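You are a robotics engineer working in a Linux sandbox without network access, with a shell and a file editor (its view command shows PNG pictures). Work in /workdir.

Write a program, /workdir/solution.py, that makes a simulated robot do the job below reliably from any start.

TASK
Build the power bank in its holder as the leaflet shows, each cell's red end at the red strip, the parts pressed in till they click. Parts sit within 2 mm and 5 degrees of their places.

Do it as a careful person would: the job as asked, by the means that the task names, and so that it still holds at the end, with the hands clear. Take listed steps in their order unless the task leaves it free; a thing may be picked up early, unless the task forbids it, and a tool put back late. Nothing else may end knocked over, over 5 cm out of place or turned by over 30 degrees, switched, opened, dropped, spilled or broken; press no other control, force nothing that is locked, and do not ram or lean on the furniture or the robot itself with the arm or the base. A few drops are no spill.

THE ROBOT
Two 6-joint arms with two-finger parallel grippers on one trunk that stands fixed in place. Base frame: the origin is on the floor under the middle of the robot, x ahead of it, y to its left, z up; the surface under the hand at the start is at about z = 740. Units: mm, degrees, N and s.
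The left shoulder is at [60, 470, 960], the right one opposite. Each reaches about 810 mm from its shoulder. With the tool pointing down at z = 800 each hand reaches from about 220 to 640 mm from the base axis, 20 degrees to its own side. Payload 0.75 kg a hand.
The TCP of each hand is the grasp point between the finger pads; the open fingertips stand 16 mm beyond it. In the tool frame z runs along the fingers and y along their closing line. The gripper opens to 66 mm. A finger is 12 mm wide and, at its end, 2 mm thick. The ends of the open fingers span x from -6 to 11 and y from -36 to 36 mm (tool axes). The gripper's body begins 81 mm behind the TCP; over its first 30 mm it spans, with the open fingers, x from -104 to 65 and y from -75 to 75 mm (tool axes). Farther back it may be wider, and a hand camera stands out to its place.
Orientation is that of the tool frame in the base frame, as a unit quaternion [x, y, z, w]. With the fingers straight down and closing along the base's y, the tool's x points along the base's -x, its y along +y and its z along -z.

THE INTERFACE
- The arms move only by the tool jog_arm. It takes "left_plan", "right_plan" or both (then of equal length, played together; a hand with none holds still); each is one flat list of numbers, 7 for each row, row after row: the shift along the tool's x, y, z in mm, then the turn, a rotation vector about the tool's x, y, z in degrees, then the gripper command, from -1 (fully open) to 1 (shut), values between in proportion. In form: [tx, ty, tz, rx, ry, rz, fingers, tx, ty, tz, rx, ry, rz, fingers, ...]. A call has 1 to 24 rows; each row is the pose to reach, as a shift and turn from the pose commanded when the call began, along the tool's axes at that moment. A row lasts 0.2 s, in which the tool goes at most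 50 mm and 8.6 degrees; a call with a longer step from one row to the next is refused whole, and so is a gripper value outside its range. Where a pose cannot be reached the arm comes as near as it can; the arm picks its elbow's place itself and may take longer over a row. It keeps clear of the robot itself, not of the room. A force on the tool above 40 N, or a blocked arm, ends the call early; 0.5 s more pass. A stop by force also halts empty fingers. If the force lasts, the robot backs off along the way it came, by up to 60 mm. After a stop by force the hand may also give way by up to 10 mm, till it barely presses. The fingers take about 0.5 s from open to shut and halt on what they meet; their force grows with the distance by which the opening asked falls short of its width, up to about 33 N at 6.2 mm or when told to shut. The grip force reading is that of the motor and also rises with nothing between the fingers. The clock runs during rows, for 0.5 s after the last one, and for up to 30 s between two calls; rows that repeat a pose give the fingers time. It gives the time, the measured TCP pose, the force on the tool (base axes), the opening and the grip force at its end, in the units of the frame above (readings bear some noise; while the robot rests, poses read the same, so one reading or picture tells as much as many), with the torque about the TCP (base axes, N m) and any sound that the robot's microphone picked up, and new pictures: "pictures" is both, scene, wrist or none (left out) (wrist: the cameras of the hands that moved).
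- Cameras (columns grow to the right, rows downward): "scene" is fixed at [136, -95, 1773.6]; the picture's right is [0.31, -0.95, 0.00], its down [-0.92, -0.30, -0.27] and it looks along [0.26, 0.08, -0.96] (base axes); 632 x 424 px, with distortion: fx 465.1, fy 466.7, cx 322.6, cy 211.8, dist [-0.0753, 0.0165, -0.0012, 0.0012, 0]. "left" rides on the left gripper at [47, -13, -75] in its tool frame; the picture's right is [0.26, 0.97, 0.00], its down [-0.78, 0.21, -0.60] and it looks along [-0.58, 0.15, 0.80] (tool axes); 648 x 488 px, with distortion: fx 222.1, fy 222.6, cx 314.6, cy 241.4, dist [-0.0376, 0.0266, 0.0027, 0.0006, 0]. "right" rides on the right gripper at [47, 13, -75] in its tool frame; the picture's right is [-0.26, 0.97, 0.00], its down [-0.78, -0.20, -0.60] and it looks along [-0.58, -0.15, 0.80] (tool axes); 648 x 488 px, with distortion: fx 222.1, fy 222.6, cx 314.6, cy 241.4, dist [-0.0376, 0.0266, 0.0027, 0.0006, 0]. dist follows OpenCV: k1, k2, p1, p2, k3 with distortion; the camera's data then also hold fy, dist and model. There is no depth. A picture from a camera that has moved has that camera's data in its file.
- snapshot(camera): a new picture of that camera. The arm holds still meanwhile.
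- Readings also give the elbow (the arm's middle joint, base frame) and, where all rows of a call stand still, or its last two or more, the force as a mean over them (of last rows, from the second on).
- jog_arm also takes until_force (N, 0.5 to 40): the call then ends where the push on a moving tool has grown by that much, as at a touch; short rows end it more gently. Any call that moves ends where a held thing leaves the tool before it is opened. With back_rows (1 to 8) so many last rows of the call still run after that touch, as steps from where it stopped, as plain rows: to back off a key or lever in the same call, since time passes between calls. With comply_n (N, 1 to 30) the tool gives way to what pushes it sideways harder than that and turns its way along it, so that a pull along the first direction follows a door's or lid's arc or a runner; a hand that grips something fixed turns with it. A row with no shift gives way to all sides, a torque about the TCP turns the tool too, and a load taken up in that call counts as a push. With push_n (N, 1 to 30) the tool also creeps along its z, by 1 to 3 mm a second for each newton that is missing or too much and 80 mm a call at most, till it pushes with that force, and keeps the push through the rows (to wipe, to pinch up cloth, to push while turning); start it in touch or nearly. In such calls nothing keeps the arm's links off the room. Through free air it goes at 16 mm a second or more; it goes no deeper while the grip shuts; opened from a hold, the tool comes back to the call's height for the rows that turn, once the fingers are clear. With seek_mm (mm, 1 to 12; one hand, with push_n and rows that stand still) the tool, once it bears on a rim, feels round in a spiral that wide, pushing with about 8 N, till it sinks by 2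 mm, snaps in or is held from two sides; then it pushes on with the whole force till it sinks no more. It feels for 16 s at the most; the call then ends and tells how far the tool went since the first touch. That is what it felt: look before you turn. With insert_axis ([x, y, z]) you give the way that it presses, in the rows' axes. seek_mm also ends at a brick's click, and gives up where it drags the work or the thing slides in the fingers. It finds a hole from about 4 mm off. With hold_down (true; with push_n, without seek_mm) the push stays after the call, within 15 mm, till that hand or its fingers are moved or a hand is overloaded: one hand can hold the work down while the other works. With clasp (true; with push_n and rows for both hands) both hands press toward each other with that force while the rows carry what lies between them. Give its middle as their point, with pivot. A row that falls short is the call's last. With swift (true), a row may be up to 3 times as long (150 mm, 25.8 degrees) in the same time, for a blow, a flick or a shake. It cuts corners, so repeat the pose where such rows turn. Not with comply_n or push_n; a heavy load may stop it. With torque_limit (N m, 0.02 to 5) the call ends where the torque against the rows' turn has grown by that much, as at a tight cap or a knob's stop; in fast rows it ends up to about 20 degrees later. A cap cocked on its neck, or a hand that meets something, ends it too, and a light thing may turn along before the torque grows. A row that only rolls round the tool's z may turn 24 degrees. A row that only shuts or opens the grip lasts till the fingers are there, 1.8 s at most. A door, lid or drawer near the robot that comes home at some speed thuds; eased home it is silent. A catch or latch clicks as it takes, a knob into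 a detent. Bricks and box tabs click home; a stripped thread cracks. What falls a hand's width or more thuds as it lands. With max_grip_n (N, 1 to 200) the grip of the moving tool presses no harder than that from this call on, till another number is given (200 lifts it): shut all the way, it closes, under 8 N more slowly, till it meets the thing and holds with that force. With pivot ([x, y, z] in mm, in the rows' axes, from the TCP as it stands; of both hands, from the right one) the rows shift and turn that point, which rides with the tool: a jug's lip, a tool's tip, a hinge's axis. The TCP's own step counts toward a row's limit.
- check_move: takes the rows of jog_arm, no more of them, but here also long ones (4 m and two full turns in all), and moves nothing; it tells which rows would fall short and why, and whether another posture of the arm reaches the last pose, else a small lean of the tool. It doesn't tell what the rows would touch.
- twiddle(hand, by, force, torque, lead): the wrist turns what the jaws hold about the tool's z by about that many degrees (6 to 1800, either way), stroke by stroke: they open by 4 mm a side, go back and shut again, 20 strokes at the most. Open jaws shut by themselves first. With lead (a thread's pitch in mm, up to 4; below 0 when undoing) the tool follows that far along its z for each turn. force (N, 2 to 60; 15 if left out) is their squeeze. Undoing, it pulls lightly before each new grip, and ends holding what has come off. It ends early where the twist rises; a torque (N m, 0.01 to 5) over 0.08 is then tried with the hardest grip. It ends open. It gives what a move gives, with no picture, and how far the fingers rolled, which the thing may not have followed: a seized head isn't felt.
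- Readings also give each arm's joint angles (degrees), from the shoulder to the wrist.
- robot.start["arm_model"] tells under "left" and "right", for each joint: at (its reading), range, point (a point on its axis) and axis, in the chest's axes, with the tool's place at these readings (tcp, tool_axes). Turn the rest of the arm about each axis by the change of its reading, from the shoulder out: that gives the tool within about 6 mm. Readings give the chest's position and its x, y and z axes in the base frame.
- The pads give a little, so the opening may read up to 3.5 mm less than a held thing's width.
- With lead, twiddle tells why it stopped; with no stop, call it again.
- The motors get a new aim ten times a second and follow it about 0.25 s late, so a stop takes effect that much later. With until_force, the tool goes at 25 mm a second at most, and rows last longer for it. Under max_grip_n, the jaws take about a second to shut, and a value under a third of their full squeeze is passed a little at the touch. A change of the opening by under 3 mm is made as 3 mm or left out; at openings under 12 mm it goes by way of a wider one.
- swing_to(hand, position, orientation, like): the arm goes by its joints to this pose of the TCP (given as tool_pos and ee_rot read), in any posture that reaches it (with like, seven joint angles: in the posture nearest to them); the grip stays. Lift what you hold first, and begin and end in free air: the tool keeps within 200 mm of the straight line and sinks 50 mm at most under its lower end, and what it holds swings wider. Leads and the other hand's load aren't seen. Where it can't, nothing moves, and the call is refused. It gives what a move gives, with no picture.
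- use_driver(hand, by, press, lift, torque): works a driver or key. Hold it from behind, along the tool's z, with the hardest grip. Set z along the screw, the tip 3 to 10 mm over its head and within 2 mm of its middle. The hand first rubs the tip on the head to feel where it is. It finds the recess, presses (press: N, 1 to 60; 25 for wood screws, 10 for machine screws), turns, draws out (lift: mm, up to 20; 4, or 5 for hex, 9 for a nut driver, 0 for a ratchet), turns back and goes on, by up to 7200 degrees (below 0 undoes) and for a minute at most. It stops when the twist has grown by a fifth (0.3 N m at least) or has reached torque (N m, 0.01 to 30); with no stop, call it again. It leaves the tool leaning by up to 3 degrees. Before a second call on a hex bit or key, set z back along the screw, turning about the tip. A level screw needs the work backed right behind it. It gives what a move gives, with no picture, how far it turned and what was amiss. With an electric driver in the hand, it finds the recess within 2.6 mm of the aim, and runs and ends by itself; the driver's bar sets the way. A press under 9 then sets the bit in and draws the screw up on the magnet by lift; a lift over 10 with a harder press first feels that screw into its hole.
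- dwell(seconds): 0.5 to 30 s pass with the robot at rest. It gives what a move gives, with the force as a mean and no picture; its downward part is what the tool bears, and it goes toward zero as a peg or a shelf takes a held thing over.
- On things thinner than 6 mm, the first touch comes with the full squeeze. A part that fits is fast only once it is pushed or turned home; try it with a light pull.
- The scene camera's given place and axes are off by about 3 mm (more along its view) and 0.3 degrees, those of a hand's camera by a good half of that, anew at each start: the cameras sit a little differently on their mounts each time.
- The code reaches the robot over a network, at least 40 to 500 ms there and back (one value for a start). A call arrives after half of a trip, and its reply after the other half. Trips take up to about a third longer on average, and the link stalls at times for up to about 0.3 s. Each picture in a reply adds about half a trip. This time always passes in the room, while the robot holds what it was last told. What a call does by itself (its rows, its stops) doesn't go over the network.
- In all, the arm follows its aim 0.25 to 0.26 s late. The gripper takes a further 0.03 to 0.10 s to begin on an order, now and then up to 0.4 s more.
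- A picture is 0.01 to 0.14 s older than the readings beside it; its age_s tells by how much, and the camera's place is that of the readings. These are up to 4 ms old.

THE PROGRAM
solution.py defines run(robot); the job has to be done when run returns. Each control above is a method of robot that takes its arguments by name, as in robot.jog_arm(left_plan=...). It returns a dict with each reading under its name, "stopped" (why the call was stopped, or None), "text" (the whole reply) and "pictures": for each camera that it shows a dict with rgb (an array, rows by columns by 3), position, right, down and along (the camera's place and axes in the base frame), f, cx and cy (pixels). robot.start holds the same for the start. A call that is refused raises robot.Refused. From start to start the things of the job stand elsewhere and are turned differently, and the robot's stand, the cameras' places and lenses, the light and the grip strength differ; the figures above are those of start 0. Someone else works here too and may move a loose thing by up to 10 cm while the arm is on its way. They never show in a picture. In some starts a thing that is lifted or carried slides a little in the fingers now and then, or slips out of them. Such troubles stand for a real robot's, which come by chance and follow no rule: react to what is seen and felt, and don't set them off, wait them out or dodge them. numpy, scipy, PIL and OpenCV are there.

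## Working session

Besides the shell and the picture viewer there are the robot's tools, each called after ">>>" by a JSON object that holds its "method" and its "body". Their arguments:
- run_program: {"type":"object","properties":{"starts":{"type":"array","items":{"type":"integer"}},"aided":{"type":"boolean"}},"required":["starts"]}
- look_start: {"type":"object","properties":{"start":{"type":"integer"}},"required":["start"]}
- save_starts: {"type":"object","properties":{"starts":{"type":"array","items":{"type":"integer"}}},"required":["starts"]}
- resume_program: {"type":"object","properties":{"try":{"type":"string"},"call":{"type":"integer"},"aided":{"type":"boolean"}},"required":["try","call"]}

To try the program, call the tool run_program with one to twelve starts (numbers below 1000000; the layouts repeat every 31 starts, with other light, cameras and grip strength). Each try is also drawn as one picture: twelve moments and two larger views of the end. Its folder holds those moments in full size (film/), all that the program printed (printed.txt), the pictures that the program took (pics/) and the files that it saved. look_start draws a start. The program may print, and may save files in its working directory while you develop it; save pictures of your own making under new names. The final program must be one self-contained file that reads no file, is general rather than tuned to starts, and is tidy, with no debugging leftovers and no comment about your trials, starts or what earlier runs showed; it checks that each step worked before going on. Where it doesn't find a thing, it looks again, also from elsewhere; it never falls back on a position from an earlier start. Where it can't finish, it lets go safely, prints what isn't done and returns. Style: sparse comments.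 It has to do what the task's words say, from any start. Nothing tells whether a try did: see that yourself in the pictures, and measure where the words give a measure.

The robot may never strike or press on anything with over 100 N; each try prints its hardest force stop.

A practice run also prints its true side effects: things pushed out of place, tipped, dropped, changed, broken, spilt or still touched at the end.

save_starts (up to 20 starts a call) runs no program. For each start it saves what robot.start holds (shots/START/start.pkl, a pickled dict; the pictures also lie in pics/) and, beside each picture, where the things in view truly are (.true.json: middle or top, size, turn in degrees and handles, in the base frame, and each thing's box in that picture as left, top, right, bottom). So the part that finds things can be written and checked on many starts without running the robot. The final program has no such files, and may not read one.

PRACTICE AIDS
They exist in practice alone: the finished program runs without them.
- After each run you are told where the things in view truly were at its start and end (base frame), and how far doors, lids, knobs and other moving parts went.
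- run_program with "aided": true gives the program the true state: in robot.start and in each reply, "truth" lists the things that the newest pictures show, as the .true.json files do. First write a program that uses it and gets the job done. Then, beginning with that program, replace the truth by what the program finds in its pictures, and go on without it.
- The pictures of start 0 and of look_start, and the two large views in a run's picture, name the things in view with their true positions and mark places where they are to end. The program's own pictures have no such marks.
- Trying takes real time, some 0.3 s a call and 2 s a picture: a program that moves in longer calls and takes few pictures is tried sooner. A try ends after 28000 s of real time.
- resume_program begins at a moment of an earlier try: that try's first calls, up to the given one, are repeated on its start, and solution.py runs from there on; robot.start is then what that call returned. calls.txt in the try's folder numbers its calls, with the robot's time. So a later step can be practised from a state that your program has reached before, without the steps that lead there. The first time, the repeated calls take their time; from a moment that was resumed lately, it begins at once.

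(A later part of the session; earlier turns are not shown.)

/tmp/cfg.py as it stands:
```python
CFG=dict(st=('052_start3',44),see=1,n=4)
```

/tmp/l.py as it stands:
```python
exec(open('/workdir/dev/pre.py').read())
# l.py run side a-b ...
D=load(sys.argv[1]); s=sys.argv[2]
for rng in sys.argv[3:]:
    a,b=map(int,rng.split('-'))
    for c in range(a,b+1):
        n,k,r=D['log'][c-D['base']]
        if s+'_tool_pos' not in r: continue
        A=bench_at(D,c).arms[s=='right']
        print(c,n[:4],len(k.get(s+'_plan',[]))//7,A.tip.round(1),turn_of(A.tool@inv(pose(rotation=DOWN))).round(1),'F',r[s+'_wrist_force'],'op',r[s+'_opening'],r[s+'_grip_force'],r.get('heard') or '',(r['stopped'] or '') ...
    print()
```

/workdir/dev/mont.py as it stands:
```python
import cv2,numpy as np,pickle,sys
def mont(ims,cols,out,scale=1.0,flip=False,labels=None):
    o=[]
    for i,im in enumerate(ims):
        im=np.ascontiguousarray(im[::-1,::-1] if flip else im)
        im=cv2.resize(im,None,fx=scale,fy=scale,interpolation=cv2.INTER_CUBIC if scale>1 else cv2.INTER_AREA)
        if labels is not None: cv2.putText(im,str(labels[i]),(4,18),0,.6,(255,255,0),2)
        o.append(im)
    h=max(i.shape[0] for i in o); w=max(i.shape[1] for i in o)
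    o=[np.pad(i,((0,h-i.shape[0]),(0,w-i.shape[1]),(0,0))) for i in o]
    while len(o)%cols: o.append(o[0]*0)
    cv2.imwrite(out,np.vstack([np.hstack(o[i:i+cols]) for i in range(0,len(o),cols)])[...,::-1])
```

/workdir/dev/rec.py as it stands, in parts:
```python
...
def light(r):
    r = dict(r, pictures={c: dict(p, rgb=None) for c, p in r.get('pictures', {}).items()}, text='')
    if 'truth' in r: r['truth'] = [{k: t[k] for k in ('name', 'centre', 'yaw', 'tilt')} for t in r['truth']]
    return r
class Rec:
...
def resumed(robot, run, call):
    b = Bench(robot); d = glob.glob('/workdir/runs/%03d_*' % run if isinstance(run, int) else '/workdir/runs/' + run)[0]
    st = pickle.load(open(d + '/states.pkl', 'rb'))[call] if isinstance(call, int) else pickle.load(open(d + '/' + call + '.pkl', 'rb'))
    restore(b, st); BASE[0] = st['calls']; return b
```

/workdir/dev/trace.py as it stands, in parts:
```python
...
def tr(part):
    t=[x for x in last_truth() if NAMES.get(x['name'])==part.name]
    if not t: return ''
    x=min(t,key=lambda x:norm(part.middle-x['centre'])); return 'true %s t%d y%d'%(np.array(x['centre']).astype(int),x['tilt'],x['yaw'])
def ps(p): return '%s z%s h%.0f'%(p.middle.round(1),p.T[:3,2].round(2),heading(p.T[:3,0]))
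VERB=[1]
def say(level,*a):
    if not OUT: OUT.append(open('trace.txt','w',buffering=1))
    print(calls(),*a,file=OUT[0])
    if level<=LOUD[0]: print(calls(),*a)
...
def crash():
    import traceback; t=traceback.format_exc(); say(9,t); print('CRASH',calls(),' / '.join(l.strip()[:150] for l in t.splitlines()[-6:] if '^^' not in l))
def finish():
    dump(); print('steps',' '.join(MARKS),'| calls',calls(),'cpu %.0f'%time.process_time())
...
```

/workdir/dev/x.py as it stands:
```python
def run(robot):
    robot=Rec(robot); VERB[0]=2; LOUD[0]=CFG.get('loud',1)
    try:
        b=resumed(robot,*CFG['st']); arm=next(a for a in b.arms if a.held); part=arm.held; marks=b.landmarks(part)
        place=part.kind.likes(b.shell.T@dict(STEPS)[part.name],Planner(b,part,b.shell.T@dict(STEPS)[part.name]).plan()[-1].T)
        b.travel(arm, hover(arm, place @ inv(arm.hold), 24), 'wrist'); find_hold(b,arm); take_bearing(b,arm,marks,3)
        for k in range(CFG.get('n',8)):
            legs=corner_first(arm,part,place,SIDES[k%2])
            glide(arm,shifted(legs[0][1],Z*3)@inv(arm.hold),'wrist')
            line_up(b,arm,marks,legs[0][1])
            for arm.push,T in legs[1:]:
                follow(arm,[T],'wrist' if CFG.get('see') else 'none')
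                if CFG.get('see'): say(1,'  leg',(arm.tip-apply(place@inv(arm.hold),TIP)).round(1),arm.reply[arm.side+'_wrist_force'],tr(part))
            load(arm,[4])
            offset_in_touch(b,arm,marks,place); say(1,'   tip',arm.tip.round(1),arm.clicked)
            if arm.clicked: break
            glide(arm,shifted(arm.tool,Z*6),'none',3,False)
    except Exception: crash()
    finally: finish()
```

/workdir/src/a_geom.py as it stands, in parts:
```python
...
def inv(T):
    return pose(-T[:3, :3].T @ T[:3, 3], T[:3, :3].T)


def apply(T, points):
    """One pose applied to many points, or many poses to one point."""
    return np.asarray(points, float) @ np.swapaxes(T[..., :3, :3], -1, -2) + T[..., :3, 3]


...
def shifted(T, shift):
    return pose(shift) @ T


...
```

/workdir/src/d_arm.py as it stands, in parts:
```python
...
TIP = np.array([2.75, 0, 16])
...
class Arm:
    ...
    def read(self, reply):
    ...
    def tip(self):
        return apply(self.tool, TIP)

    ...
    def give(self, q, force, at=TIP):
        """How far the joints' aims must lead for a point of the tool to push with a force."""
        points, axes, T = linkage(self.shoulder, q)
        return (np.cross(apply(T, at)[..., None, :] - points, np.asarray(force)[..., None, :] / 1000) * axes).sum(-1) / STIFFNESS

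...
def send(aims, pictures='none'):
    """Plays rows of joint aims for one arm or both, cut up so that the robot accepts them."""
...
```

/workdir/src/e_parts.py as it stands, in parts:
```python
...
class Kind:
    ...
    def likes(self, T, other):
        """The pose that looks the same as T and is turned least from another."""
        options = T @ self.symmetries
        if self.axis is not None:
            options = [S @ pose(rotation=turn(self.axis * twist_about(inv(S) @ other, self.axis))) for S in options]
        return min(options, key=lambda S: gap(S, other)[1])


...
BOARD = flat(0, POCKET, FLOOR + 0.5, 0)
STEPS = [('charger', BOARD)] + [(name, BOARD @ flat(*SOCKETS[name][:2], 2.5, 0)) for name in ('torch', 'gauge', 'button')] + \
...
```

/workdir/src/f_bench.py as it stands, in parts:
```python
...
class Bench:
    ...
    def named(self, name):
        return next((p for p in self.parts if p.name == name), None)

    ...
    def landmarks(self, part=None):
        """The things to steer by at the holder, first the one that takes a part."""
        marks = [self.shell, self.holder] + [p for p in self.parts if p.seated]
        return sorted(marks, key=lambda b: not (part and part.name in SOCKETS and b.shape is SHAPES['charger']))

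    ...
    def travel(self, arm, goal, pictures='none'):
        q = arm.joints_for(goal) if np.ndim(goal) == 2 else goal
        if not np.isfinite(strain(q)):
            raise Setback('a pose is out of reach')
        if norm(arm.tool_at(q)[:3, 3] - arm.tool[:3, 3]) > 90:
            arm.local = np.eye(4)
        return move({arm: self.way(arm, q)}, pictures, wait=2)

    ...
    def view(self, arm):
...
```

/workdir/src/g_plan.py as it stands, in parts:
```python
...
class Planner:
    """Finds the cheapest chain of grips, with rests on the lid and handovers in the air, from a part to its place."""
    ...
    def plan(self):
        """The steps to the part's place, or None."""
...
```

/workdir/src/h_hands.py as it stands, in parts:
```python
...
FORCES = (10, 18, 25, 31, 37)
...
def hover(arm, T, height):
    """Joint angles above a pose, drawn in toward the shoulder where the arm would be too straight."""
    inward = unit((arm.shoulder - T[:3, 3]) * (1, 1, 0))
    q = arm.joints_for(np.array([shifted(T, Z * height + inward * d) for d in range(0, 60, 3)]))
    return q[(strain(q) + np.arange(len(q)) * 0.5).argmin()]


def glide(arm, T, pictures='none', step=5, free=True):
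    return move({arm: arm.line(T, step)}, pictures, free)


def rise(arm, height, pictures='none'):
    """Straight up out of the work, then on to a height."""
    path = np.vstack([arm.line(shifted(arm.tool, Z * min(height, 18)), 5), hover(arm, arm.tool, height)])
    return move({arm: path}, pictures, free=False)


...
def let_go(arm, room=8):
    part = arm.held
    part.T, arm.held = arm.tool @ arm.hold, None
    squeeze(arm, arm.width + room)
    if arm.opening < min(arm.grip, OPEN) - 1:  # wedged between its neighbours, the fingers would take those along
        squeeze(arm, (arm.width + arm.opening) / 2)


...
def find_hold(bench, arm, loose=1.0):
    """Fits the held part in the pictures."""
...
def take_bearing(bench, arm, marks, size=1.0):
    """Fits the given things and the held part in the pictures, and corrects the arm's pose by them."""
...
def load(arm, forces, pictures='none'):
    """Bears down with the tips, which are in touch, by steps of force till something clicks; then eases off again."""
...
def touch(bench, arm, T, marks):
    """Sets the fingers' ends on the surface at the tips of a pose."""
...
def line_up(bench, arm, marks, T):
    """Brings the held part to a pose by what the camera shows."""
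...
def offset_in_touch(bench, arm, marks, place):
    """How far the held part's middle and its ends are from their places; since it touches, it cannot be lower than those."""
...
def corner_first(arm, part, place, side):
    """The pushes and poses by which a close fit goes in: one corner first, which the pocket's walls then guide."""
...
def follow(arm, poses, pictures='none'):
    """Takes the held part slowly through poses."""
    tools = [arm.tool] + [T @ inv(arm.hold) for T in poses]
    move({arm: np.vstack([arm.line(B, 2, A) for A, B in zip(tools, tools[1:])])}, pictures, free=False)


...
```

```bash
cd /workdir && grep -h -E "PLAN|touch|load False [2-5]|load True|DONE" runs/052_start6/trace.txt | sed -e 's/ends.*true/true/' | cut -c1-130 | head -70; python - <<'EOF'
import pickle
D=pickle.load(open('runs/054_start3/log.pkl','rb'))
print(D['log'][0][2]['truth'][8])
EOF
```

```text
36 PLAN charger pick:r/17@0 seat:r/16@0
52 PLAN charger pick:r/18@0 seat:r/16@0
60 PLAN charger seat:r/17@-0
73  touch [0.6 0.3 1. ] true [ 536 -106  764] t4 y-90
79  load False 5 [-0.3 -0.7 -2.1] [8.8, 6.5, 32.2] 
91  touch [0.5 0.2 0.3] true [ 536 -106  763] t2 y-90
94  load True 2 [-0.5 -0.7 -1.8] [0.2, -0.9, 18.9] 
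98 DONE charger
109 PLAN torch None
116 PLAN torch pick:r/45@0 seat:r/42@0
124 PLAN torch seat:r/37@-0
135  touch [-0.6  0.7  0.9] true [ 562 -110  770] t2 y176
141  load False 5 [-1.  -1.6 -6.5] [-12.0, -1.5, 37.7] 
152  touch [ 0.2 -1.8 -1.2] true [ 562 -113  770] t2 y179
158  load False 5 [0.8 1.1 2. ] [8.7, -0.4, 37.5] 
168  touch [ 0.6 -1.3  0.3] true [ 563 -112  770] t2 y180
173  load False 4 [ 0.  -0.1 -0.1] [-7.1, -5.2, 34.2] stopped in row 3 (right hand): the force on the tool passed its limit at 42 
185  touch [2.6 1.8 2.6] true [ 564 -109  773] t3 y179
197  touch [-0.2 -0.1  0.3] true [ 561 -111  769] t2 y179
202  load False 4 [ 0.2  0.6 -0. ] [-4.3, -3.0, 31.9] stopped in row 3 (right hand): the force on the tool passed its limit at 40 
214  touch [0.4 0.8 0.3] true [ 562 -110  770] t2 y180
220  load False 5 [-0.5  0.   0.1] [-0.6, -2.4, 39.2] 
228  touch [ 0.8 -0.4  0.3] true [ 562 -111  770] t2 y180
233  load False 4 [-0.2  0.5 -0.2] [-9.8, -4.3, 33.0] stopped in row 3 (right hand): the force on the tool passed its limit at 42 
237 PLAN torch rest:r/43@-0 pick:r/12@0 seat:r/12@0
243 PLAN torch pick:r/25@-0 seat:r/24@-0
253 PLAN torch seat:r/24@-1
266  touch [ 0.5 -0.1  0.3] true [ 562 -111  769] t2 y-90
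269  load True 2 [-1.2  0.2 -2.2] [7.0, 6.4, 12.5] 
273 DONE torch
278 PLAN gauge pick:r/10@0L-10 rest:r/12@0 pick:r/54@0 seat:r/36@0
289 PLAN gauge rest:r/11@-0 pick:r/54@0 seat:r/36@0
295 PLAN gauge pick:r/54@0 seat:r/36@0
303 PLAN gauge rest:r/35@-0 pick:r/12@0 seat:r/12@0
309 PLAN gauge pick:r/12@0 seat:r/12@0
317 PLAN gauge seat:r/15@1
330  touch [0.4 1.4 3.2] true [536 -97 772] t7 y-91
339  touch [1.4 0.  0.6] true [537 -98 770] t7 y-90
345  load False 5 [-0.3  0.3 -0.2] [0.0, -1.0, 33.5] 
357  touch [ 1.6 -0.3  0.5] true [537 -99 770] t7 y-90
363  load False 5 [-0.6  0.9  0.1] [16.1, 13.5, 33.7] 
372  touch [-1.2 -0.1  0.3] true [535 -98 770] t7 y-91
378  load False 5 [ 0.2 -0.1  0.2] [15.6, 15.2, 33.6] 
390  touch [1.2 2.4 3.1] true [537 -96 772] t7 y-91
399  touch [-1.1  0.   0.6] true [535 -98 770] t7 y-90
405  load False 5 [-0.   0.  -0.4] [6.8, 5.5, 32.8] 
415  touch [-0.8 -0.   0.4] true [535 -99 769] t6 y-90
421  load False 5 [-0.2 -0.  -0.2] [2.1, 3.0, 32.7] 
425 PLAN gauge seat:r/19@1
438  touch [-0.5 -0.   0.6] true [535 -99 769] t6 y-90
444  load False 5 [-0.2 -0.3  0.5] [0.5, 1.8, 34.1] 
456  touch [-0.6  0.1  0.5] true [536 -98 769] t4 y-90
462  load True 5 [-0.2 -0.4 -2. ] [2.0, 2.4, 30.1] 
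466 DONE gauge
476 PLAN button pick:r/42@0L-5 seat:r/42@0
482 PLAN button pick:r/18@0 seat:r/12@0
489 PLAN button pick:r/34@0 seat:r/54@0
506 PLAN button pick:r/15@0 rest:r/1@0 pick:r/54@0 seat:r/36@0
522 PLAN button pick:r/35@0 seat:r/54@0
532 PLAN button seat:r/53@-0
537 PLAN button seat:r/53@-0
550  touch [-7.9  6.9  0.3] true [512 -99 765] t175 y-156
559  touch [1.7 1.1 0.5] true [ 521 -105  765] t174 y-155
568  touch [ 0.1 -0.1  0.3] true [ 520 -107  765] t175 y-155
574  load False 5 [ 0.5  0.6 -3.7] [-5.2, -5.0, 38.5] 
585  touch [-5.8  4.7  0.3] true [ 519 -106  765] t177 y-155
594  touch [2.  1.2 0.9] true [ 527 -110  765] t177 y-155
602  touch [0.3 0.6 0.7] true [ 526 -111  765] t177 y-154
608  load False 5 [ 0.   0.7 -0. ] [0.1, 3.9, 39.8] 
620  touch [1.5 0.8 1.4] true [ 527 -111  765] t178 y-153
{'name': 'round cell', 'centre': [502.0, 89.0, 749.0], 'size': [18.0, 65.0, 18.0], 'yaw': -67.0, 'tilt': 84, 'foot_top_z': [739.0, 759.0]}
```

```bash
cd /workdir && python - <<'EOF'
s=open('dev/x.py').read()
s=s.replace("            if arm.clicked: break\n","            if CFG.get('press'): load(arm,FORCES[:3],'wrist'); offset_in_touch(b,arm,marks,place)\n            if arm.clicked: break\n")
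open('dev/x.py','w').write(s)
EOF
./mk x "st=('052_start3',44),see=0,n=4,press=1"
```

```text
(no output)
```

>>> {"method": "resume_program", "body": {"try": "052_start3", "call": 44, "aided": true}}

```text
start 3: the program ran to its end; ended at 320 s after 78 calls; force stops 0; side effects: pb board is still touched; picture: runs/055_start3/film.png
truly, at the start (base frame, mm): red contact strip middle [628.0, 200.0, 754.0], turned -90.0 degrees; white contact strip middle [582.0, 200.0, 754.0], turned -90.0 degrees; protection board middle [628.0, -230.0, 754.0], turned -85.0 degrees; round cell middle [408.0, 280.0, 755.0], turned 79.0 degrees; round cell middle [321.0, 249.0, 749.0], turned 86.0 degrees; round cell middle [320.0, 136.0, 749.0], turned 176.0 degrees; round cell middle [503.0, 254.0, 755.0], turned -90.0 degrees; round cell middle [444.0, 185.0, 755.0], turned -65.0 degrees; round cell middle [502.0, 89.0, 749.0], turned -67.0 degrees; charger board middle [609.0, -315.0, 759.0], turned -89.0 degrees; charge gauge middle [644.0, -74.0, 745.0], turned -68.0 degrees; power button middle [645.0, -171.0, 744.0], turned 98.0 degrees; torch module middle [421.0, -223.0, 745.0], turned -37.0 degrees; upper shell middle [375.0, -78.0, 767.0], turned -98.0 degrees; parts board middle [375.0, -78.0, 756.0], turned -96.0 degrees; lower shell middle [535.0, -35.0, 762.0], turned -90.0 degrees
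truly, at the end (base frame, mm): red contact strip middle [628.0, 200.0, 754.0], turned -90.0 degrees; white contact strip middle [582.0, 200.0, 754.0], turned -90.0 degrees; protection board middle [628.0, -230.0, 754.0], turned -85.0 degrees; round cell middle [408.0, 280.0, 755.0], turned 79.0 degrees; round cell middle [321.0, 249.0, 749.0], turned 86.0 degrees; round cell middle [320.0, 136.0, 749.0], turned 176.0 degrees; round cell middle [503.0, 254.0, 755.0], turned -90.0 degrees; round cell middle [444.0, 185.0, 755.0], turned -65.0 degrees; round cell middle [502.0, 89.0, 749.0], turned -67.0 degrees; charger board middle [538.0, -104.0, 771.0], turned -90.0 degrees; charge gauge middle [644.0, -74.0, 745.0], turned -68.0 degrees; power button middle [645.0, -171.0, 744.0], turned 98.0 degrees; upper shell middle [375.0, -78.0, 767.0], turned -98.0 degrees; lower shell middle [535.0, -35.0, 762.0], turned -90.0 degrees; parts board middle [560.0, -272.0, 747.0], turned -85.0 degrees; parts board middle [375.0, -78.0, 756.0], turned -96.0 degrees
44 PLAN charger seat:r/17@0
57  touch [-0.2 -0.4  0.8] ends [-0.2 -0.5  0.6] [-0.2 -0.3  1. ] true [ 535 -107  764] t1 y-90
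57    tip [ 536.4 -122.8  765.4] False
61  load False 3 [-0.5 -0.1  0.4] [3.3, 2.2, 14.9] 
62  touch [-0.3 -0.3  1.8] ends [-0.3 -0.3  1.7] [-0.3 -0.2  1.9] true [ 534 -107  765] t2 y-90
74  touch [-0.1 -0.3  1. ] ends [-0.1 -0.   1.3] [-0.1 -0.5  0.7] true [ 535 -106  764] t2 y-90
74    tip [ 536.5 -123.1  764.9] False
78  load False 3 [ 0.1  0.3 -0.3] [13.7, 7.3, 24.0] 
79  touch [0.  0.2 1.4] ends [0.  0.3 2. ] [0.  0.1 0.8] true [ 535 -106  764] t5 y-90
94  touch [0.2 0.1 0.7] ends [0.2 0.2 0.5] [ 0.2 -0.   0.8] true [ 536 -106  764] t2 y-90
94    tip [ 536.8 -122.6  764.4] False
98  load False 3 [ 0.3 -0.3 -0.7] [10.3, 8.0, 25.5] 
99  touch [ 0.2 -0.1  0.5] ends [ 0.2 -0.1  0.8] [ 0.2 -0.1  0.1] true [ 536 -107  764] t4 y-90
116  touch [ 0.4 -0.1  0.7] ends [ 0.4 -0.2  1. ] [ 0.4 -0.   0.5] true [ 536 -106  764] t2 y-90
116    tip [ 537.1 -122.9  763.8] False
120  load False 3 [-0.1 -0.1  0. ] [3.7, 2.3, 24.2] 
121  touch [ 0.2 -0.1  1.1] ends [ 0.2 -0.1  1.7] [ 0.2 -0.1  0.5] true [ 536 -106  764] t4 y-90
steps  | calls 122 cpu 3
```

```bash
cd /workdir && cat /tmp/v.py; cat dev/pre.py; sed -n 1,60p dev/dbg.py; ls runs/055_start3/pics | tail -5; ls runs/055_start3/film
```

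```text
exec(open('/workdir/dev/pre.py').read())
# usage: v.py run call,call,... [half scale cols]   (nearest earlier picture of each call)
D=load(sys.argv[1]); base=D['base']; ims=[]; lab=[]
half=int(sys.argv[3]) if len(sys.argv)>3 else 70; sc=float(sys.argv[4]) if len(sys.argv)>4 else 3
for c in map(int,sys.argv[2].split(',')):
    while not D['log'][c-base][2].get('pictures'): c-=1
    n,k,r=D['log'][c-base]
    for side,p in r.get('pictures',{}).items():
        v=View(p,MOUNTS.get(side)); ims.append(crop(v,TIP+Z*3,half,sc) if half else cv2.resize(p['rgb'][::-1,::-1],None,fx=sc,fy=sc)); lab.append(c)
mont(ims,min(len(ims),int(sys.argv[5]) if len(sys.argv)>5 else 3),'/tmp/v.png',labels=lab)
import glob as _g
for _f in sorted(_g.glob('/workdir/src/*.py'))+['/workdir/dev/dbg.py']: exec(compile(open(_f).read(),_f,'exec'))
import sys,pickle,time; sys.path.insert(0,'/workdir/dev')
from mont import mont
import numpy as np, cv2
np.set_printoptions(precision=2,suppress=True,linewidth=200)
def overlay(view,bodies,scale=2,crop=None,gam=.7,m=None):
    im=(255*(view.rgb.clip(0,255)/255.)**gam).astype(np.uint8)
    im=cv2.resize(im,None,fx=scale,fy=scale,interpolation=cv2.INTER_CUBIC)
    if m is None: m=view.edge_points(bodies,3000); good=np.ones(len(m['n']),bool)
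    else: good=m['good']
    px=(view.pixels(m['n'])+.5)*scale-.5
    for p,g in zip(px,good): cv2.circle(im,tuple(int(round(v*16)) for v in p),8,(255,255,0) if g else (255,0,255),-1,cv2.LINE_8,4)
    if crop is not None:
        c,w,h=crop; c=view.project(c)*scale; x=int(np.clip(c[0]-w/2,0,im.shape[1]-w)); y=int(np.clip(c[1]-h/2,0,im.shape[0]-h)); im=im[y:y+h,x:x+w]
    return im
def paramfit(build,p,keys,fits,pick,prior=2.0):
    """one Gauss-Newton step on shape parameters with the fits' freedoms eliminated; build(p)->list of shapes, pick(body)->index or None"""
    base=build(p); D=[]
    for k in keys:
        q=type(p)(p); q[k]+=1e-3; D.append([(a.points-b.points)/1e-3 for a,b in zip(build(q),base)])
    H=np.eye(len(keys))/prior**2; g=np.zeros(len(keys))
    for fit in fits:
        Js,Ks,r,w=[],[],[],[]
        for m in fit.matches:
            K=np.zeros((len(m['J']),len(keys)))
            for b,body in enumerate(m['bodies']):
                j=pick(body)
                if j is None: continue
                i=m['body']==b; s=body.shape; e=m['edge'][i]; u=(s.span[e,0]+(s.span[e,1]-s.span[e,0])*m['u'][i])[:,None]
                for k in range(len(keys)):
                    d=D[k][j][s.ends[e,0]]*(1-u)+D[k][j][s.ends[e,1]]*u
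                    K[i,k]=((d@body.T[:3,:3].T)*m['pull'][i]).sum(1)
            ww=m['quality']*np.exp(-.5*(m['miss']/1.0)**2); t=ww.sum(1)
            Js.append(m['J']);Ks.append(K);r.append((ww*m['miss']).sum(1)/(t+1e-9));w.append(m['weight']*t/(t+.15))
        if not Js: continue
        J,K,r,w=map(np.concatenate,(Js,Ks,r,w))
        A=(J.T*w)@J+np.eye(J.shape[1]); B=(J.T*w)@K
        H+=(K.T*w)@K-B.T@np.linalg.solve(A,B); g+=(K.T*w)@r-B.T@np.linalg.solve(A,(J.T*w)@r-fit.theta)
    d=np.linalg.solve(H,g)
    for k,v in zip(keys,d): p[k]=float(p[k]+v)
    return dict(zip(keys,np.sqrt(np.diag(np.linalg.inv(H)))))
def show(p,sd=None): print(','.join(f'{k}={v:.2f}'+(f'[{sd[k]:.1f}]' if sd and sd.get(k,0)>.1 else '') for k,v in p.items()))
def crop(view,c,half,scale,gam=.8):
    p=view.project(np.array(c,float)); M=np.array([[-scale,0,(p[0]+half)*scale],[0,-scale,(p[1]+half)*scale]])
    return cv2.warpAffine((255*(view.rgb.clip(0,255)/255.)**gam).astype(np.uint8),M,(int(2*half*scale),)*2,flags=cv2.INTER_CUBIC)
class P(dict):
    __getattr__=dict.__getitem__
def arm_of(reply,side):
    class R: start=reply
    return Arm(R,side)
def replay_aims(D,side):
    """yields (index,name,q before,q,aim,previous row's aim)"""
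    A=arm_of(D['log'][0][2],side); T=linkage(A.shoulder,A.q)[2]
    for i,(n,k,r) in enumerate(D['log']):
        if n=='swing_to' and k['hand']==side: prev=T; T=pose(k['position'],Rotation.from_quat(k['orientation']).as_matrix())
        elif n=='jog_arm' and side+'_plan' in k:
            rows=np.reshape(k[side+'_plan'],(-1,7)); Ts=[T]+[T@pose(x[:3],turn(x[3:6])) for x in rows]; T=Ts[-1]
            prev=next((t for t in Ts[::-1] if max(gap(t,T))>1e-3),T)
        else: continue
        q0=A.q; A.read(r); yield i,n,q0,A.q,angles(A.shoulder,T),angles(A.shoulder,prev)
        if r['stopped']: T=linkage(A.shoulder,A.q)[2]
149_right.png
150_right.json
150_right.png
152_right.json
152_right.png
00_193s.png
01_204s.png
02_215s.png
03_228s.png
04_240s.png
05_254s.png
06_254s.png
07_269s.png
08_286s.png
09_302s.png
10_320s.png
11_320s.png
```

```bash
cd /workdir && python /tmp/v.py 055_start3 50,62,79,99,116,121 100 2.5 3
```

```text
(no output)
```

View /tmp/v.png

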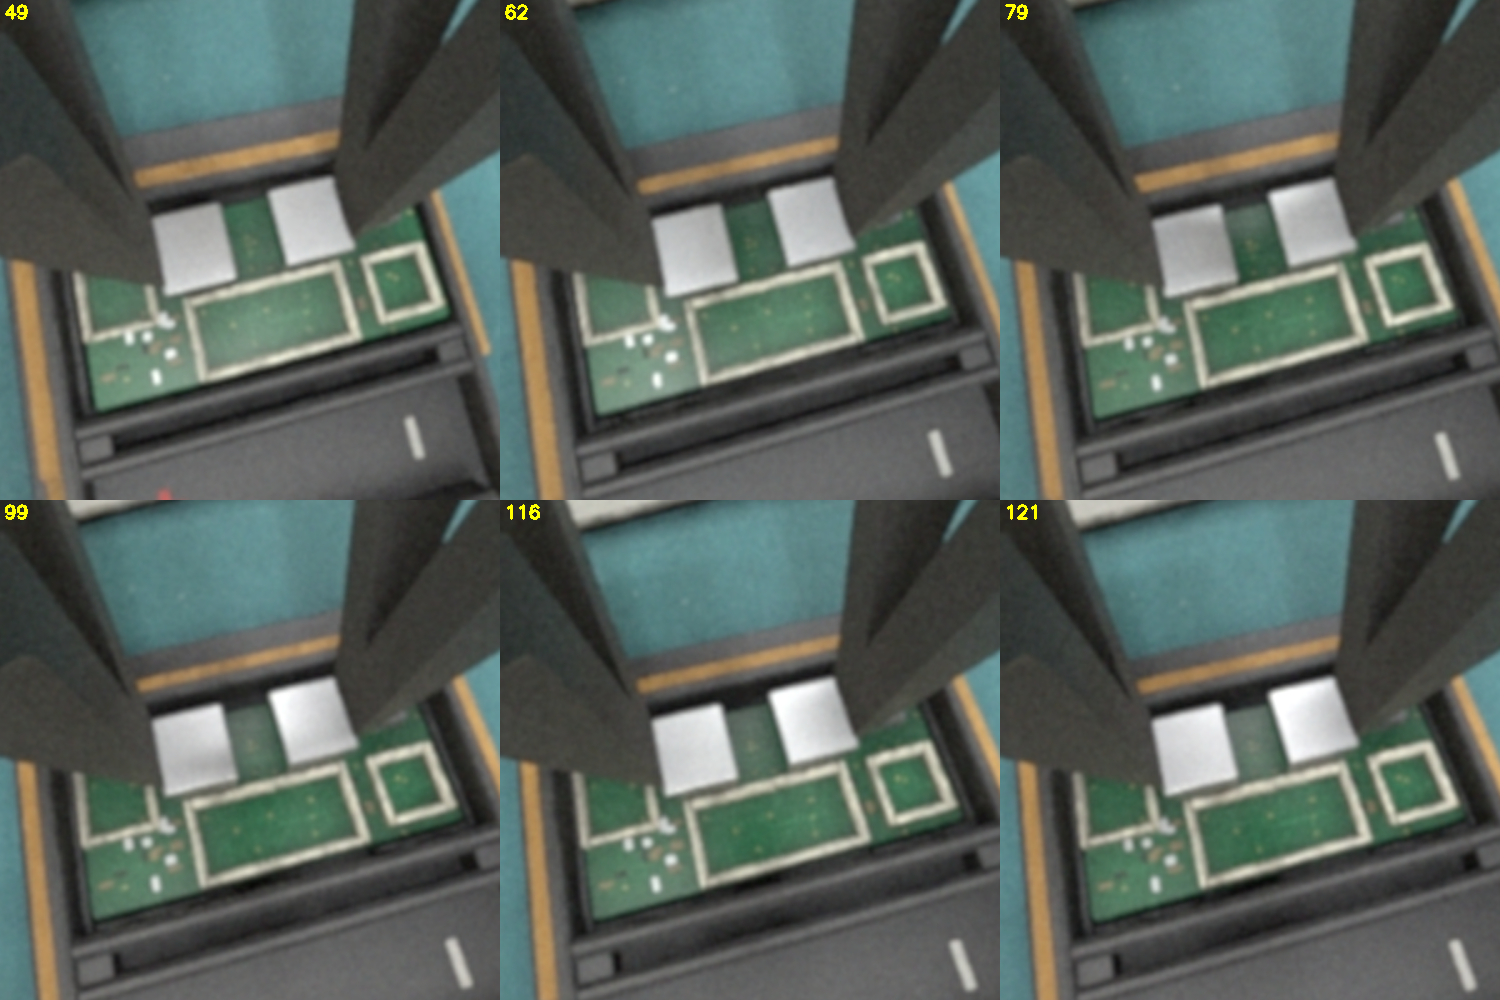

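```bash
cd /workdir && grep -E "bearing|load" runs/055_start3/trace.txt | cut -c1-150; python /tmp/l.py 055_start3 right 57-62 74-79 | cut -c1-170; python - <<'EOF'
import pickle
D=pickle.load(open('runs/055_start3/log.pkl','rb'))
for t in D['log'][0][2]['truth']:
    if 'charger' in t['name'] or 'lower' in t['name']: print(t)
EOF
```

```text
45  bearing True [0.5 0.1 0.2] sh 0.85 rel [ 0.7  4.4 27.6] [ 0.9  0.7 -0. ] sh 0.76 true [ 535 -102  790] t0 y-90
46  bearing True [-0.2  0.4  0.5] sh 0.81 rel [-2.6 -1.9  8.5] [ 3.   2.9 -0.3] sh 0.75 true [ 532 -109  770] t4 y-90
49  bearing True [ 0.1  0.  -1. ] sh 0.83 rel [-1.   1.1  5.5] [3.9 2.5 0.4] sh 0.76 true [ 534 -106  768] t4 y-90
56  load False 1 [-1.  -0.5 -0. ] [4.4, 2.8, 0.0] 
57  bearing True [-0.3  0.2  0.1] sh 0.82 rel [-0.2 -0.4  0.8] [ 0.2 -0.4  0.2] sh 0.75 true [ 535 -107  764] t1 y-90
61  load False 3 [-0.5 -0.1  0.4] [3.3, 2.2, 14.9] 
62  bearing True [0.4 0.  0.2] sh 0.80 rel [-0.3 -0.3  1.8] [ 0.8 -0.2  0.1] sh 0.73 true [ 534 -107  765] t2 y-90
64  bearing True [0.  0.2 0. ] sh 0.77 rel [-2.1 -2.3  5.6] [-3.6 -1.8 -0.1] sh 0.75 true [ 532 -109  768] t4 y-90
66  bearing True [ 0.  -0.2  0.1] sh 0.79 rel [ 1.3 -0.9  6.7] [-3.3 -2.3 -0. ] sh 0.76 true [ 536 -107  769] t4 y-90
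73  load False 1 [-0.5 -0.5  0. ] [-11.6, -8.2, 4.8] 
74  bearing True [-0.9 -0.7 -0.3] sh 0.81 rel [-0.1 -0.3  1. ] [ 0.5  0.5 -0.4] sh 0.72 true [ 535 -106  764] t2 y-90
78  load False 3 [ 0.1  0.3 -0.3] [13.7, 7.3, 24.0] 
79  bearing True [ 0.1 -0.   0.1] sh 0.82 rel [0.  0.2 1.4] [ 2.   1.  -0.2] sh 0.69 true [ 535 -106  764] t5 y-90
81  bearing True [-0.   0.2  0.3] sh 0.82 rel [-1.6  0.6 10.7] [ 5.2  2.7 -0.2] sh 0.75 true [ 534 -106  773] t7 y-90
85  bearing True [ 0.1  0.1 -0.4] sh 0.81 rel [0.1 1.1 7. ] [4.  2.2 0.2] sh 0.72 true [ 536 -105  770] t5 y-90
93  load False 1 [-0.1  0.3 -0.1] [-2.5, -1.9, 7.1] 
94  bearing True [-0.1  0.2  0. ] sh 0.76 rel [0.2 0.1 0.7] [-0.5 -0.2 -0.2] sh 0.69 true [ 536 -106  764] t2 y-90
98  load False 3 [ 0.3 -0.3 -0.7] [10.3, 8.0, 25.5] 
99  bearing True [-0.2 -0.  -0.2] sh 0.78 rel [ 0.2 -0.1  0.5] [ 0.8  0.6 -0. ] sh 0.76 true [ 536 -107  764] t4 y-90
101  bearing True [-0.1  0.1 -0. ] sh 0.73 rel [ 1.6 -2.2  8.9] [-2.9 -2.4 -0.1] sh 0.74 true [ 537 -109  772] t3 y-90
105  bearing True [ 0.2 -0.1  0.4] sh 0.80 rel [ 2.1  0.8 10.1] [-2.9 -3.1  0.1] sh 0.72 true [ 537 -106  773] t4 y-90
115  load False 1 [ 0.3 -0.   0. ] [-11.2, -8.9, 6.3] 
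116  bearing True [-0.1 -0.7 -0.3] sh 0.72 rel [ 0.4 -0.1  0.7] [-0.4  0.4  0.1] sh 0.69 true [ 536 -106  764] t2 y-90
120  load False 3 [-0.1 -0.1  0. ] [3.7, 2.3, 24.2] 
121  bearing True [-0. -0. -0.] sh 0.76 rel [ 0.2 -0.1  1.1] [ 0.6  1.  -0. ] sh 0.70 true [ 536 -106  764] t4 y-90
58 jog_ 3 [ 536.  -122.7  765.1] [ 14.6  12.5 -90.1] F [8.4, 4.8, 4.4] op 33.7 33.2  
59 jog_ 3 [ 536.  -122.9  764.8] [ 14.7  12.5 -90.3] F [12.9, 8.2, 10.1] op 33.7 32.7  
60 jog_ 3 [ 535.9 -123.1  764.5] [ 14.7  12.6 -90.3] F [3.3, 2.2, 14.9] op 33.7 32.9  
61 jog_ 2 [ 535.8 -122.9  765.8] [ 14.6  12.6 -90.2] F [-5.5, -3.1, -2.3] op 33.7 33.9  

75 jog_ 3 [ 537.1 -122.7  764.3] [ 13.5  11.4 -90.6] F [-0.3, -0.8, 9.8] op 33.7 32.6  
76 jog_ 3 [ 536.6 -123.3  763.5] [ 13.3  11.7 -90.5] F [-3.0, -1.8, 16.6] op 33.7 32.8  
77 jog_ 3 [ 536.7 -123.3  763.3] [ 13.3  11.6 -90.5] F [13.7, 7.3, 24.0] op 33.7 33.4  
78 jog_ 2 [ 536.6 -122.8  764.6] [ 13.3  11.7 -90.6] F [-11.5, -7.8, 3.0] op 33.7 32.5  

{'name': 'charger board', 'centre': [609.0, -315.0, 794.0], 'size': [30.0, 66.0, 8.0], 'yaw': -89.0, 'tilt': 1, 'foot_top_z': [789.0, 798.0]}
```

```bash
cd /workdir && sed -i "s/for k in ('name', 'centre', 'yaw', 'tilt')/for k in ('name', 'centre', 'yaw', 'tilt', 'foot_top_z')/" dev/rec.py && python - <<'EOF'
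s=open('dev/trace.py').read()
s=s.replace("return 'true %s t%d y%d'%(np.array(x['centre']).astype(int),x['tilt'],x['yaw'])","return 'true %s t%d y%d %d-%d'%(np.array(x['centre']).astype(int),x['tilt'],x['yaw'],*x['foot_top_z'])")
open('dev/trace.py','w').write(s)
EOF
cat > dev/x.py <<'EOF'
def run(robot):
    robot=Rec(robot); VERB[0]=2; LOUD[0]=CFG.get('loud',1)
    try:
        b=resumed(robot,*CFG['st']); arm=next(a for a in b.arms if a.held); part=arm.held; marks=b.landmarks(part)
        place=part.kind.likes(b.shell.T@dict(STEPS)[part.name],Planner(b,part,b.shell.T@dict(STEPS)[part.name]).plan()[-1].T)
        b.travel(arm, hover(arm, place @ inv(arm.hold), 24), 'wrist'); find_hold(b,arm); take_bearing(b,arm,marks,3)
        def tell(s): say(1,'  '+s,(arm.tip-tip0).round(1),arm.reply[arm.side+'_wrist_force'],tr(part),arm.clicked)
        legs=corner_first(arm,part,place,1)
        glide(arm,shifted(legs[0][1],Z*3)@inv(arm.hold),'wrist')
        line_up(b,arm,marks,legs[0][1]); tip0=apply(place@inv(arm.hold),TIP)
        for (push,T),down in zip(legs[1:],(3,4,8,8,0)):
            arm.push=push*(2,2,0)-Z*down
            follow(arm,[T],'wrist'); tell('leg')
        let_go(arm,3); rise(arm,20,'wrist'); tell('free')
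        arm.grip=0; T=touch(b,arm,shifted(arm.tool,apply(place,(0,7.6,2.5))-arm.tip),marks); b.view(arm); tell('touch')
        start, lead, low = arm.aim, arm.give(arm.q, -Z), 0
        for force in (3,6,10,14,18,22,26,30,34,38):
            send({arm: start + np.outer(np.linspace(low, force, 4)[1:], lead)}, 'wrist'); low=force; tell('F%d'%force)
            if arm.clicked: break
    except Exception: crash()
    finally: finish()
EOF
./mk x "st=('052_start3',44)"
```

```text
(no output)
```

>>> {"method": "resume_program", "body": {"try": "052_start3", "call": 44, "aided": true}}

```text
start 3: the program ran to its end; ended at 251 s after 29 calls; force stops 0; side effects: pb board is still touched; picture: runs/056_start3/film.png
truly, at the start (base frame, mm): red contact strip middle [628.0, 200.0, 754.0], turned -90.0 degrees; white contact strip middle [582.0, 200.0, 754.0], turned -90.0 degrees; protection board middle [628.0, -230.0, 754.0], turned -85.0 degrees; round cell middle [408.0, 280.0, 755.0], turned 79.0 degrees; round cell middle [321.0, 249.0, 749.0], turned 86.0 degrees; round cell middle [320.0, 136.0, 749.0], turned 176.0 degrees; round cell middle [503.0, 254.0, 755.0], turned -90.0 degrees; round cell middle [444.0, 185.0, 755.0], turned -65.0 degrees; round cell middle [502.0, 89.0, 749.0], turned -67.0 degrees; charger board middle [609.0, -315.0, 759.0], turned -89.0 degrees; charge gauge middle [644.0, -74.0, 745.0], turned -68.0 degrees; power button middle [645.0, -171.0, 744.0], turned 98.0 degrees; torch module middle [421.0, -223.0, 745.0], turned -37.0 degrees; upper shell middle [375.0, -78.0, 767.0], turned -98.0 degrees; parts board middle [375.0, -78.0, 756.0], turned -96.0 degrees; lower shell middle [535.0,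 -35.0, 762.0], turned -90.0 degrees
truly, at the end (base frame, mm): red contact strip middle [628.0, 200.0, 754.0], turned -90.0 degrees; white contact strip middle [582.0, 200.0, 754.0], turned -90.0 degrees; protection board middle [628.0, -230.0, 754.0], turned -85.0 degrees; round cell middle [408.0, 280.0, 755.0], turned 79.0 degrees; round cell middle [321.0, 249.0, 749.0], turned 86.0 degrees; round cell middle [320.0, 136.0, 749.0], turned 176.0 degrees; round cell middle [503.0, 254.0, 755.0], turned -90.0 degrees; round cell middle [444.0, 185.0, 755.0], turned -65.0 degrees; round cell middle [502.0, 89.0, 749.0], turned -67.0 degrees; charger board middle [535.0, -107.0, 762.0], turned -90.0 degrees; charge gauge middle [644.0, -74.0, 745.0], turned -68.0 degrees; power button middle [645.0, -171.0, 744.0], turned 98.0 degrees; upper shell middle [375.0, -78.0, 767.0], turned -98.0 degrees; lower shell middle [535.0, -35.0, 762.0], turned -90.0 degrees; parts board middle [375.0, -78.0, 756.0], turned -96.0 degrees; parts board middle [560.0, -272.0, 747.0], turned -85.0 degrees
44 PLAN charger seat:r/17@0
54   leg [-0.9 -1.2 -0.9] [-7.9, -4.8, 5.6] true [ 534 -107  764] t2 y-90 759-769 False
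55   leg [-1.4  0.3 -0.4] [10.3, -4.8, -6.0] true [ 534 -106  764] t3 y-90 759-770 False
56   leg [-1.   0.5 -1.9] [1.3, -9.9, 6.9] true [ 534 -105  764] t2 y-90 759-768 False
57   leg [-0.9 -0.8 -1.5] [6.1, 4.8, 0.7] true [ 534 -106  764] t3 y-90 759-769 False
58   leg [-0.7 -0.6 -1.3] [-2.2, -0.8, -3.3] true [ 534 -106  764] t3 y-91 759-769 False
60   free [ 1.  -0.  18.9] [5.0, 3.1, -5.6] true [ 535 -106  763] t0 y-89 760-767 False
64   touch [-0.2 14.6 -5. ] [-13.5, -7.8, 3.8] true [ 535 -106  763] t0 y-89 760-767 False
65   F3 [ 0.3 14.9 -5.1] [-11.2, -8.4, 6.5] true [ 535 -106  763] t0 y-89 760-767 False
66   F6 [ 0.5 14.8 -5.4] [-7.5, -4.7, 9.0] true [ 535 -106  763] t0 y-89 760-767 False
67   F10 [ 0.6 14.7 -5.7] [-4.6, -2.0, 11.6] true [ 535 -106  763] t0 y-89 759-767 False
68   F14 [ 0.2 14.4 -5.9] [-6.6, -4.6, 15.9] true [ 535 -106  763] t0 y-89 759-767 False
69   F18 [ 0.2 14.5 -6. ] [10.0, 5.7, 17.6] true [ 535 -106  763] t0 y-89 759-767 False
70   F22 [ 0.2 14.3 -6.1] [12.8, 7.3, 20.7] true [ 535 -106  763] t0 y-89 759-767 False
71   F26 [ 0.1 14.1 -6.1] [12.8, 7.0, 23.8] true [ 535 -107  763] t0 y-89 759-767 False
72   F30 [-0.  14.  -6.3] [5.9, 3.7, 25.3] true [ 535 -107  763] t1 y-90 759-767 False
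73   F34 [-0.3 14.  -6.9] [7.7, 5.5, 28.4] true [ 535 -107  762] t0 y-90 758-766 True
steps  | calls 73 cpu 2
```

```bash
cd /workdir && cat > dev/x.py <<'EOF'
def run(robot):
    robot=Rec(robot); VERB[0]=2; LOUD[0]=CFG.get('loud',1)
    try:
        b=resumed(robot,*CFG['st']); arm=b.arms[1]; part=b.named('charger'); marks=b.landmarks(part)
        place=b.shell.T@BOARD
        def tell(s): say(1,'  '+s,arm.tip.round(1),arm.reply[arm.side+'_wrist_force'],tr(part),arm.clicked)
        for p in ((11,-9,7.7),(-11,-9,7.7),(26,-3.8,4.2),(-25,7,4.2),(26,10,2.5),(-25,-8,5.5),(0,10,2.5)):
            arm.grip=0; T=touch(b,arm,shifted(arm.tool,apply(place,p)-arm.tip),marks); b.view(arm); tell('touch %s'%(p,))
            start, lead, low = arm.aim, arm.give(arm.q, -Z), 0
            for force in (5,12):
                send({arm: start + np.outer(np.linspace(low, force, 4)[1:], lead)}, 'wrist'); low=force; tell('F%d'%force)
            send({arm:[start]*2}); rise(arm,12,'wrist'); tell('off')
            if arm.clicked: break
    except Exception: crash()
    finally: finish()
EOF
./mk x "st=('056_start3',60)"; tail -3 runs/056_start3/calls.txt | cut -c1-100
```

```text
71 247.2 s jog_arm
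72 248.9 s jog_arm
73 250.5 s jog_arm
```

>>> {"method": "resume_program", "body": {"try": "056_start3", "call": 60, "aided": true}}

```text
start 3: the program ran to its end; ended at 362 s after 76 calls; force stops 0; side effects: none; picture: runs/057_start3/film.png
truly, at the start (base frame, mm): red contact strip middle [628.0, 200.0, 754.0], turned -90.0 degrees; white contact strip middle [582.0, 200.0, 754.0], turned -90.0 degrees; protection board middle [628.0, -230.0, 754.0], turned -85.0 degrees; round cell middle [408.0, 280.0, 755.0], turned 79.0 degrees; round cell middle [321.0, 249.0, 749.0], turned 86.0 degrees; round cell middle [320.0, 136.0, 749.0], turned 176.0 degrees; round cell middle [503.0, 254.0, 755.0], turned -90.0 degrees; round cell middle [444.0, 185.0, 755.0], turned -65.0 degrees; round cell middle [502.0, 89.0, 749.0], turned -67.0 degrees; charger board middle [609.0, -315.0, 759.0], turned -89.0 degrees; charge gauge middle [644.0, -74.0, 745.0], turned -68.0 degrees; power button middle [645.0, -171.0, 744.0], turned 98.0 degrees; torch module middle [421.0, -223.0, 745.0], turned -37.0 degrees; upper shell middle [375.0, -78.0, 767.0], turned -98.0 degrees; parts board middle [375.0, -78.0, 756.0], turned -96.0 degrees; lower shell middle [535.0, -35.0, 762.0], turned -90.0 degrees
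truly, at the end (base frame, mm): red contact strip middle [628.0, 200.0, 754.0], turned -90.0 degrees; white contact strip middle [582.0, 200.0, 754.0], turned -90.0 degrees; protection board middle [628.0, -230.0, 754.0], turned -85.0 degrees; round cell middle [408.0, 280.0, 755.0], turned 79.0 degrees; round cell middle [321.0, 249.0, 749.0], turned 86.0 degrees; round cell middle [320.0, 136.0, 749.0], turned 176.0 degrees; round cell middle [503.0, 254.0, 755.0], turned -90.0 degrees; round cell middle [444.0, 185.0, 755.0], turned -65.0 degrees; round cell middle [502.0, 89.0, 749.0], turned -67.0 degrees; charger board middle [535.0, -106.0, 763.0], turned -90.0 degrees; charge gauge middle [644.0, -74.0, 745.0], turned -68.0 degrees; power button middle [645.0, -171.0, 744.0], turned 98.0 degrees; upper shell middle [375.0, -78.0, 767.0], turned -98.0 degrees; lower shell middle [535.0, -35.0, 762.0], turned -90.0 degrees; parts board middle [375.0, -78.0, 756.0], turned -96.0 degrees; parts board middle [560.0, -272.0, 747.0], turned -85.0 degrees
11 y-92 758-772 False
71   off [ 546.4 -125.2  774.9] [7.2, 4.8, -1.1] true [ 535 -106  763] t0 y-91 760-767 False
78   touch (-11, -9, 7.7) [ 524.7 -124.3  766.9] [-3.3, -1.7, 4.3] true [ 535 -106  764] t3 y-90 758-770 False
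79   F5 [ 524.9 -124.7  766.1] [-7.4, -4.7, 8.8] true [ 535 -106  765] t7 y-90 758-771 False
80   F12 [ 525.1 -124.7  765.6] [-4.7, -4.0, 13.1] true [ 535 -106  765] t10 y-90 758-771 False
82   off [ 524.7 -124.7  777.2] [7.2, 6.0, -3.7] true [ 535 -106  763] t0 y-91 760-767 False
89   touch (26, -3.8, 4.2) [ 562.9 -120.6  762.8] [-6.9, -4.5, 2.7] true [ 535 -106  763] t0 y-91 760-767 False
90   F5 [ 562.3 -119.5  760. ] [-12.6, -8.6, 5.4] true [ 535 -106  764] t3 y-91 758-769 False
91   F12 [ 562.4 -119.5  759.8] [-1.5, -1.6, 11.1] true [ 535 -106  764] t3 y-91 758-769 False
93   off [ 561.3 -120.   767.5] [1.8, 1.6, -2.1] true [ 534 -107  763] t0 y-89 760-767 False
100   touch (-25, 7, 4.2) [ 511.5 -108.   762.7] [-5.0, -2.6, 3.5] true [ 535 -107  763] t0 y-89 760-767 False
101   F5 [ 510.9 -107.2  760.7] [-1.5, 0.6, 6.3] true [ 534 -107  764] t3 y-89 758-770 False
102   F12 [ 510.5 -107.1  760.2] [4.0, 2.9, 11.1] true [ 534 -107  764] t3 y-90 758-769 False
104   off [ 508.1 -108.2  768.9] [-3.8, -2.4, -1.6] true [ 535 -107  763] t0 y-89 760-767 False
111   touch (26, 10, 2.5) [ 563.8 -105.4  761.4] [5.6, 3.5, 2.4] true [ 535 -107  763] t0 y-89 760-767 False
112   F5 [ 561.8 -105.2  759.7] [7.0, 4.8, 6.6] true [ 534 -107  764] t3 y-90 758-770 False
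113   F12 [ 561.9 -105.2  759.5] [0.4, 0.5, 12.9] true [ 534 -107  764] t3 y-90 758-769 False
115   off [ 561.7 -106.   768.5] [2.1, -0.1, -2.8] true [ 535 -107  763] t0 y-90 760-767 False
121   touch (-25, -8, 5.5) [ 512.  -122.1  764.1] [-2.4, -0.3, 4.1] true [ 535 -106  764] t3 y-90 758-770 False
122   F5 [ 513.1 -122.   764. ] [-2.0, -1.2, 8.4] true [ 536 -106  764] t3 y-91 758-769 False
123   F12 [ 513.2 -121.9  764. ] [-4.0, -3.7, 14.3] true [ 536 -106  764] t3 y-91 758-769 False
125   off [ 514.5 -121.5  773. ] [6.4, 2.5, -1.9] true [ 536 -106  763] t0 y-91 760-767 False
132   touch (0, 10, 2.5) [ 540.  -104.1  763.2] [3.0, 1.8, 3.7] true [ 536 -106  763] t0 y-91 760-767 False
133   F5 [ 538.6 -104.4  760.4] [10.0, 5.5, 6.8] true [ 535 -106  763] t0 y-91 759-767 False
134   F12 [ 538.  -104.7  760.1] [-6.9, -3.7, 13.6] true [ 535 -106  763] t1 y-90 759-767 False
136   off [ 539.5 -103.9  773. ] [-3.2, -3.0, -1.0] true [ 535 -106  763] t0 y-90 760-767 False
steps  | calls 136 cpu 2
```

```bash
cd /workdir && cat > dev/x.py <<'EOF'
def run(robot):
    robot=Rec(robot); VERB[0]=2; LOUD[0]=CFG.get('loud',1)
    try:
        b=resumed(robot,*CFG['st']); arm=next(a for a in b.arms if a.held); part=arm.held; marks=b.landmarks(part)
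        place=part.kind.likes(b.shell.T@dict(STEPS)[part.name],Planner(b,part,b.shell.T@dict(STEPS)[part.name]).plan()[-1].T)
        b.travel(arm, hover(arm, place @ inv(arm.hold), 24), 'wrist'); find_hold(b,arm); take_bearing(b,arm,marks,3)
        def tell(s): say(1,'  '+s,(arm.tip-tip0).round(1),arm.reply[arm.side+'_wrist_force'],tr(part),arm.clicked)
        for off in CFG['offs']:
            P=shifted(place,(*off,0))
            glide(arm,shifted(P,Z*8)@inv(arm.hold),'wrist')
            line_up(b,arm,marks,shifted(P,Z*4.2)); tip0=apply(place@inv(arm.hold),TIP)
            follow(arm,[shifted(P,-Z*1.3)]); load(arm,[5]); offset_in_touch(b,arm,marks,place)
            if part.name=='charger':
                let_go(arm,3); rise(arm,20,'wrist'); tell('free')
                arm.grip=0; T=touch(b,arm,shifted(arm.tool,apply(place,(0,3,3.5))-arm.tip),marks); b.view(arm); tell('touch')
            start, lead, low = arm.aim, arm.give(arm.q, -Z), 0
            for force in CFG['forces']:
                send({arm: start + np.outer(np.linspace(low, force, 4)[1:], lead)}, 'wrist'); low=force; tell('F%d'%force)
                if arm.clicked: return
            send({arm:[start]*2}); glide(arm,shifted(arm.tool,Z*6),'none',3,False)
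    except Exception: crash()
    finally: finish()
EOF
./mk x "st=('052_start3',44),offs=[(1.2,-1.0)],forces=(6,14,22,28,33,38)"
```

```text
(no output)
```

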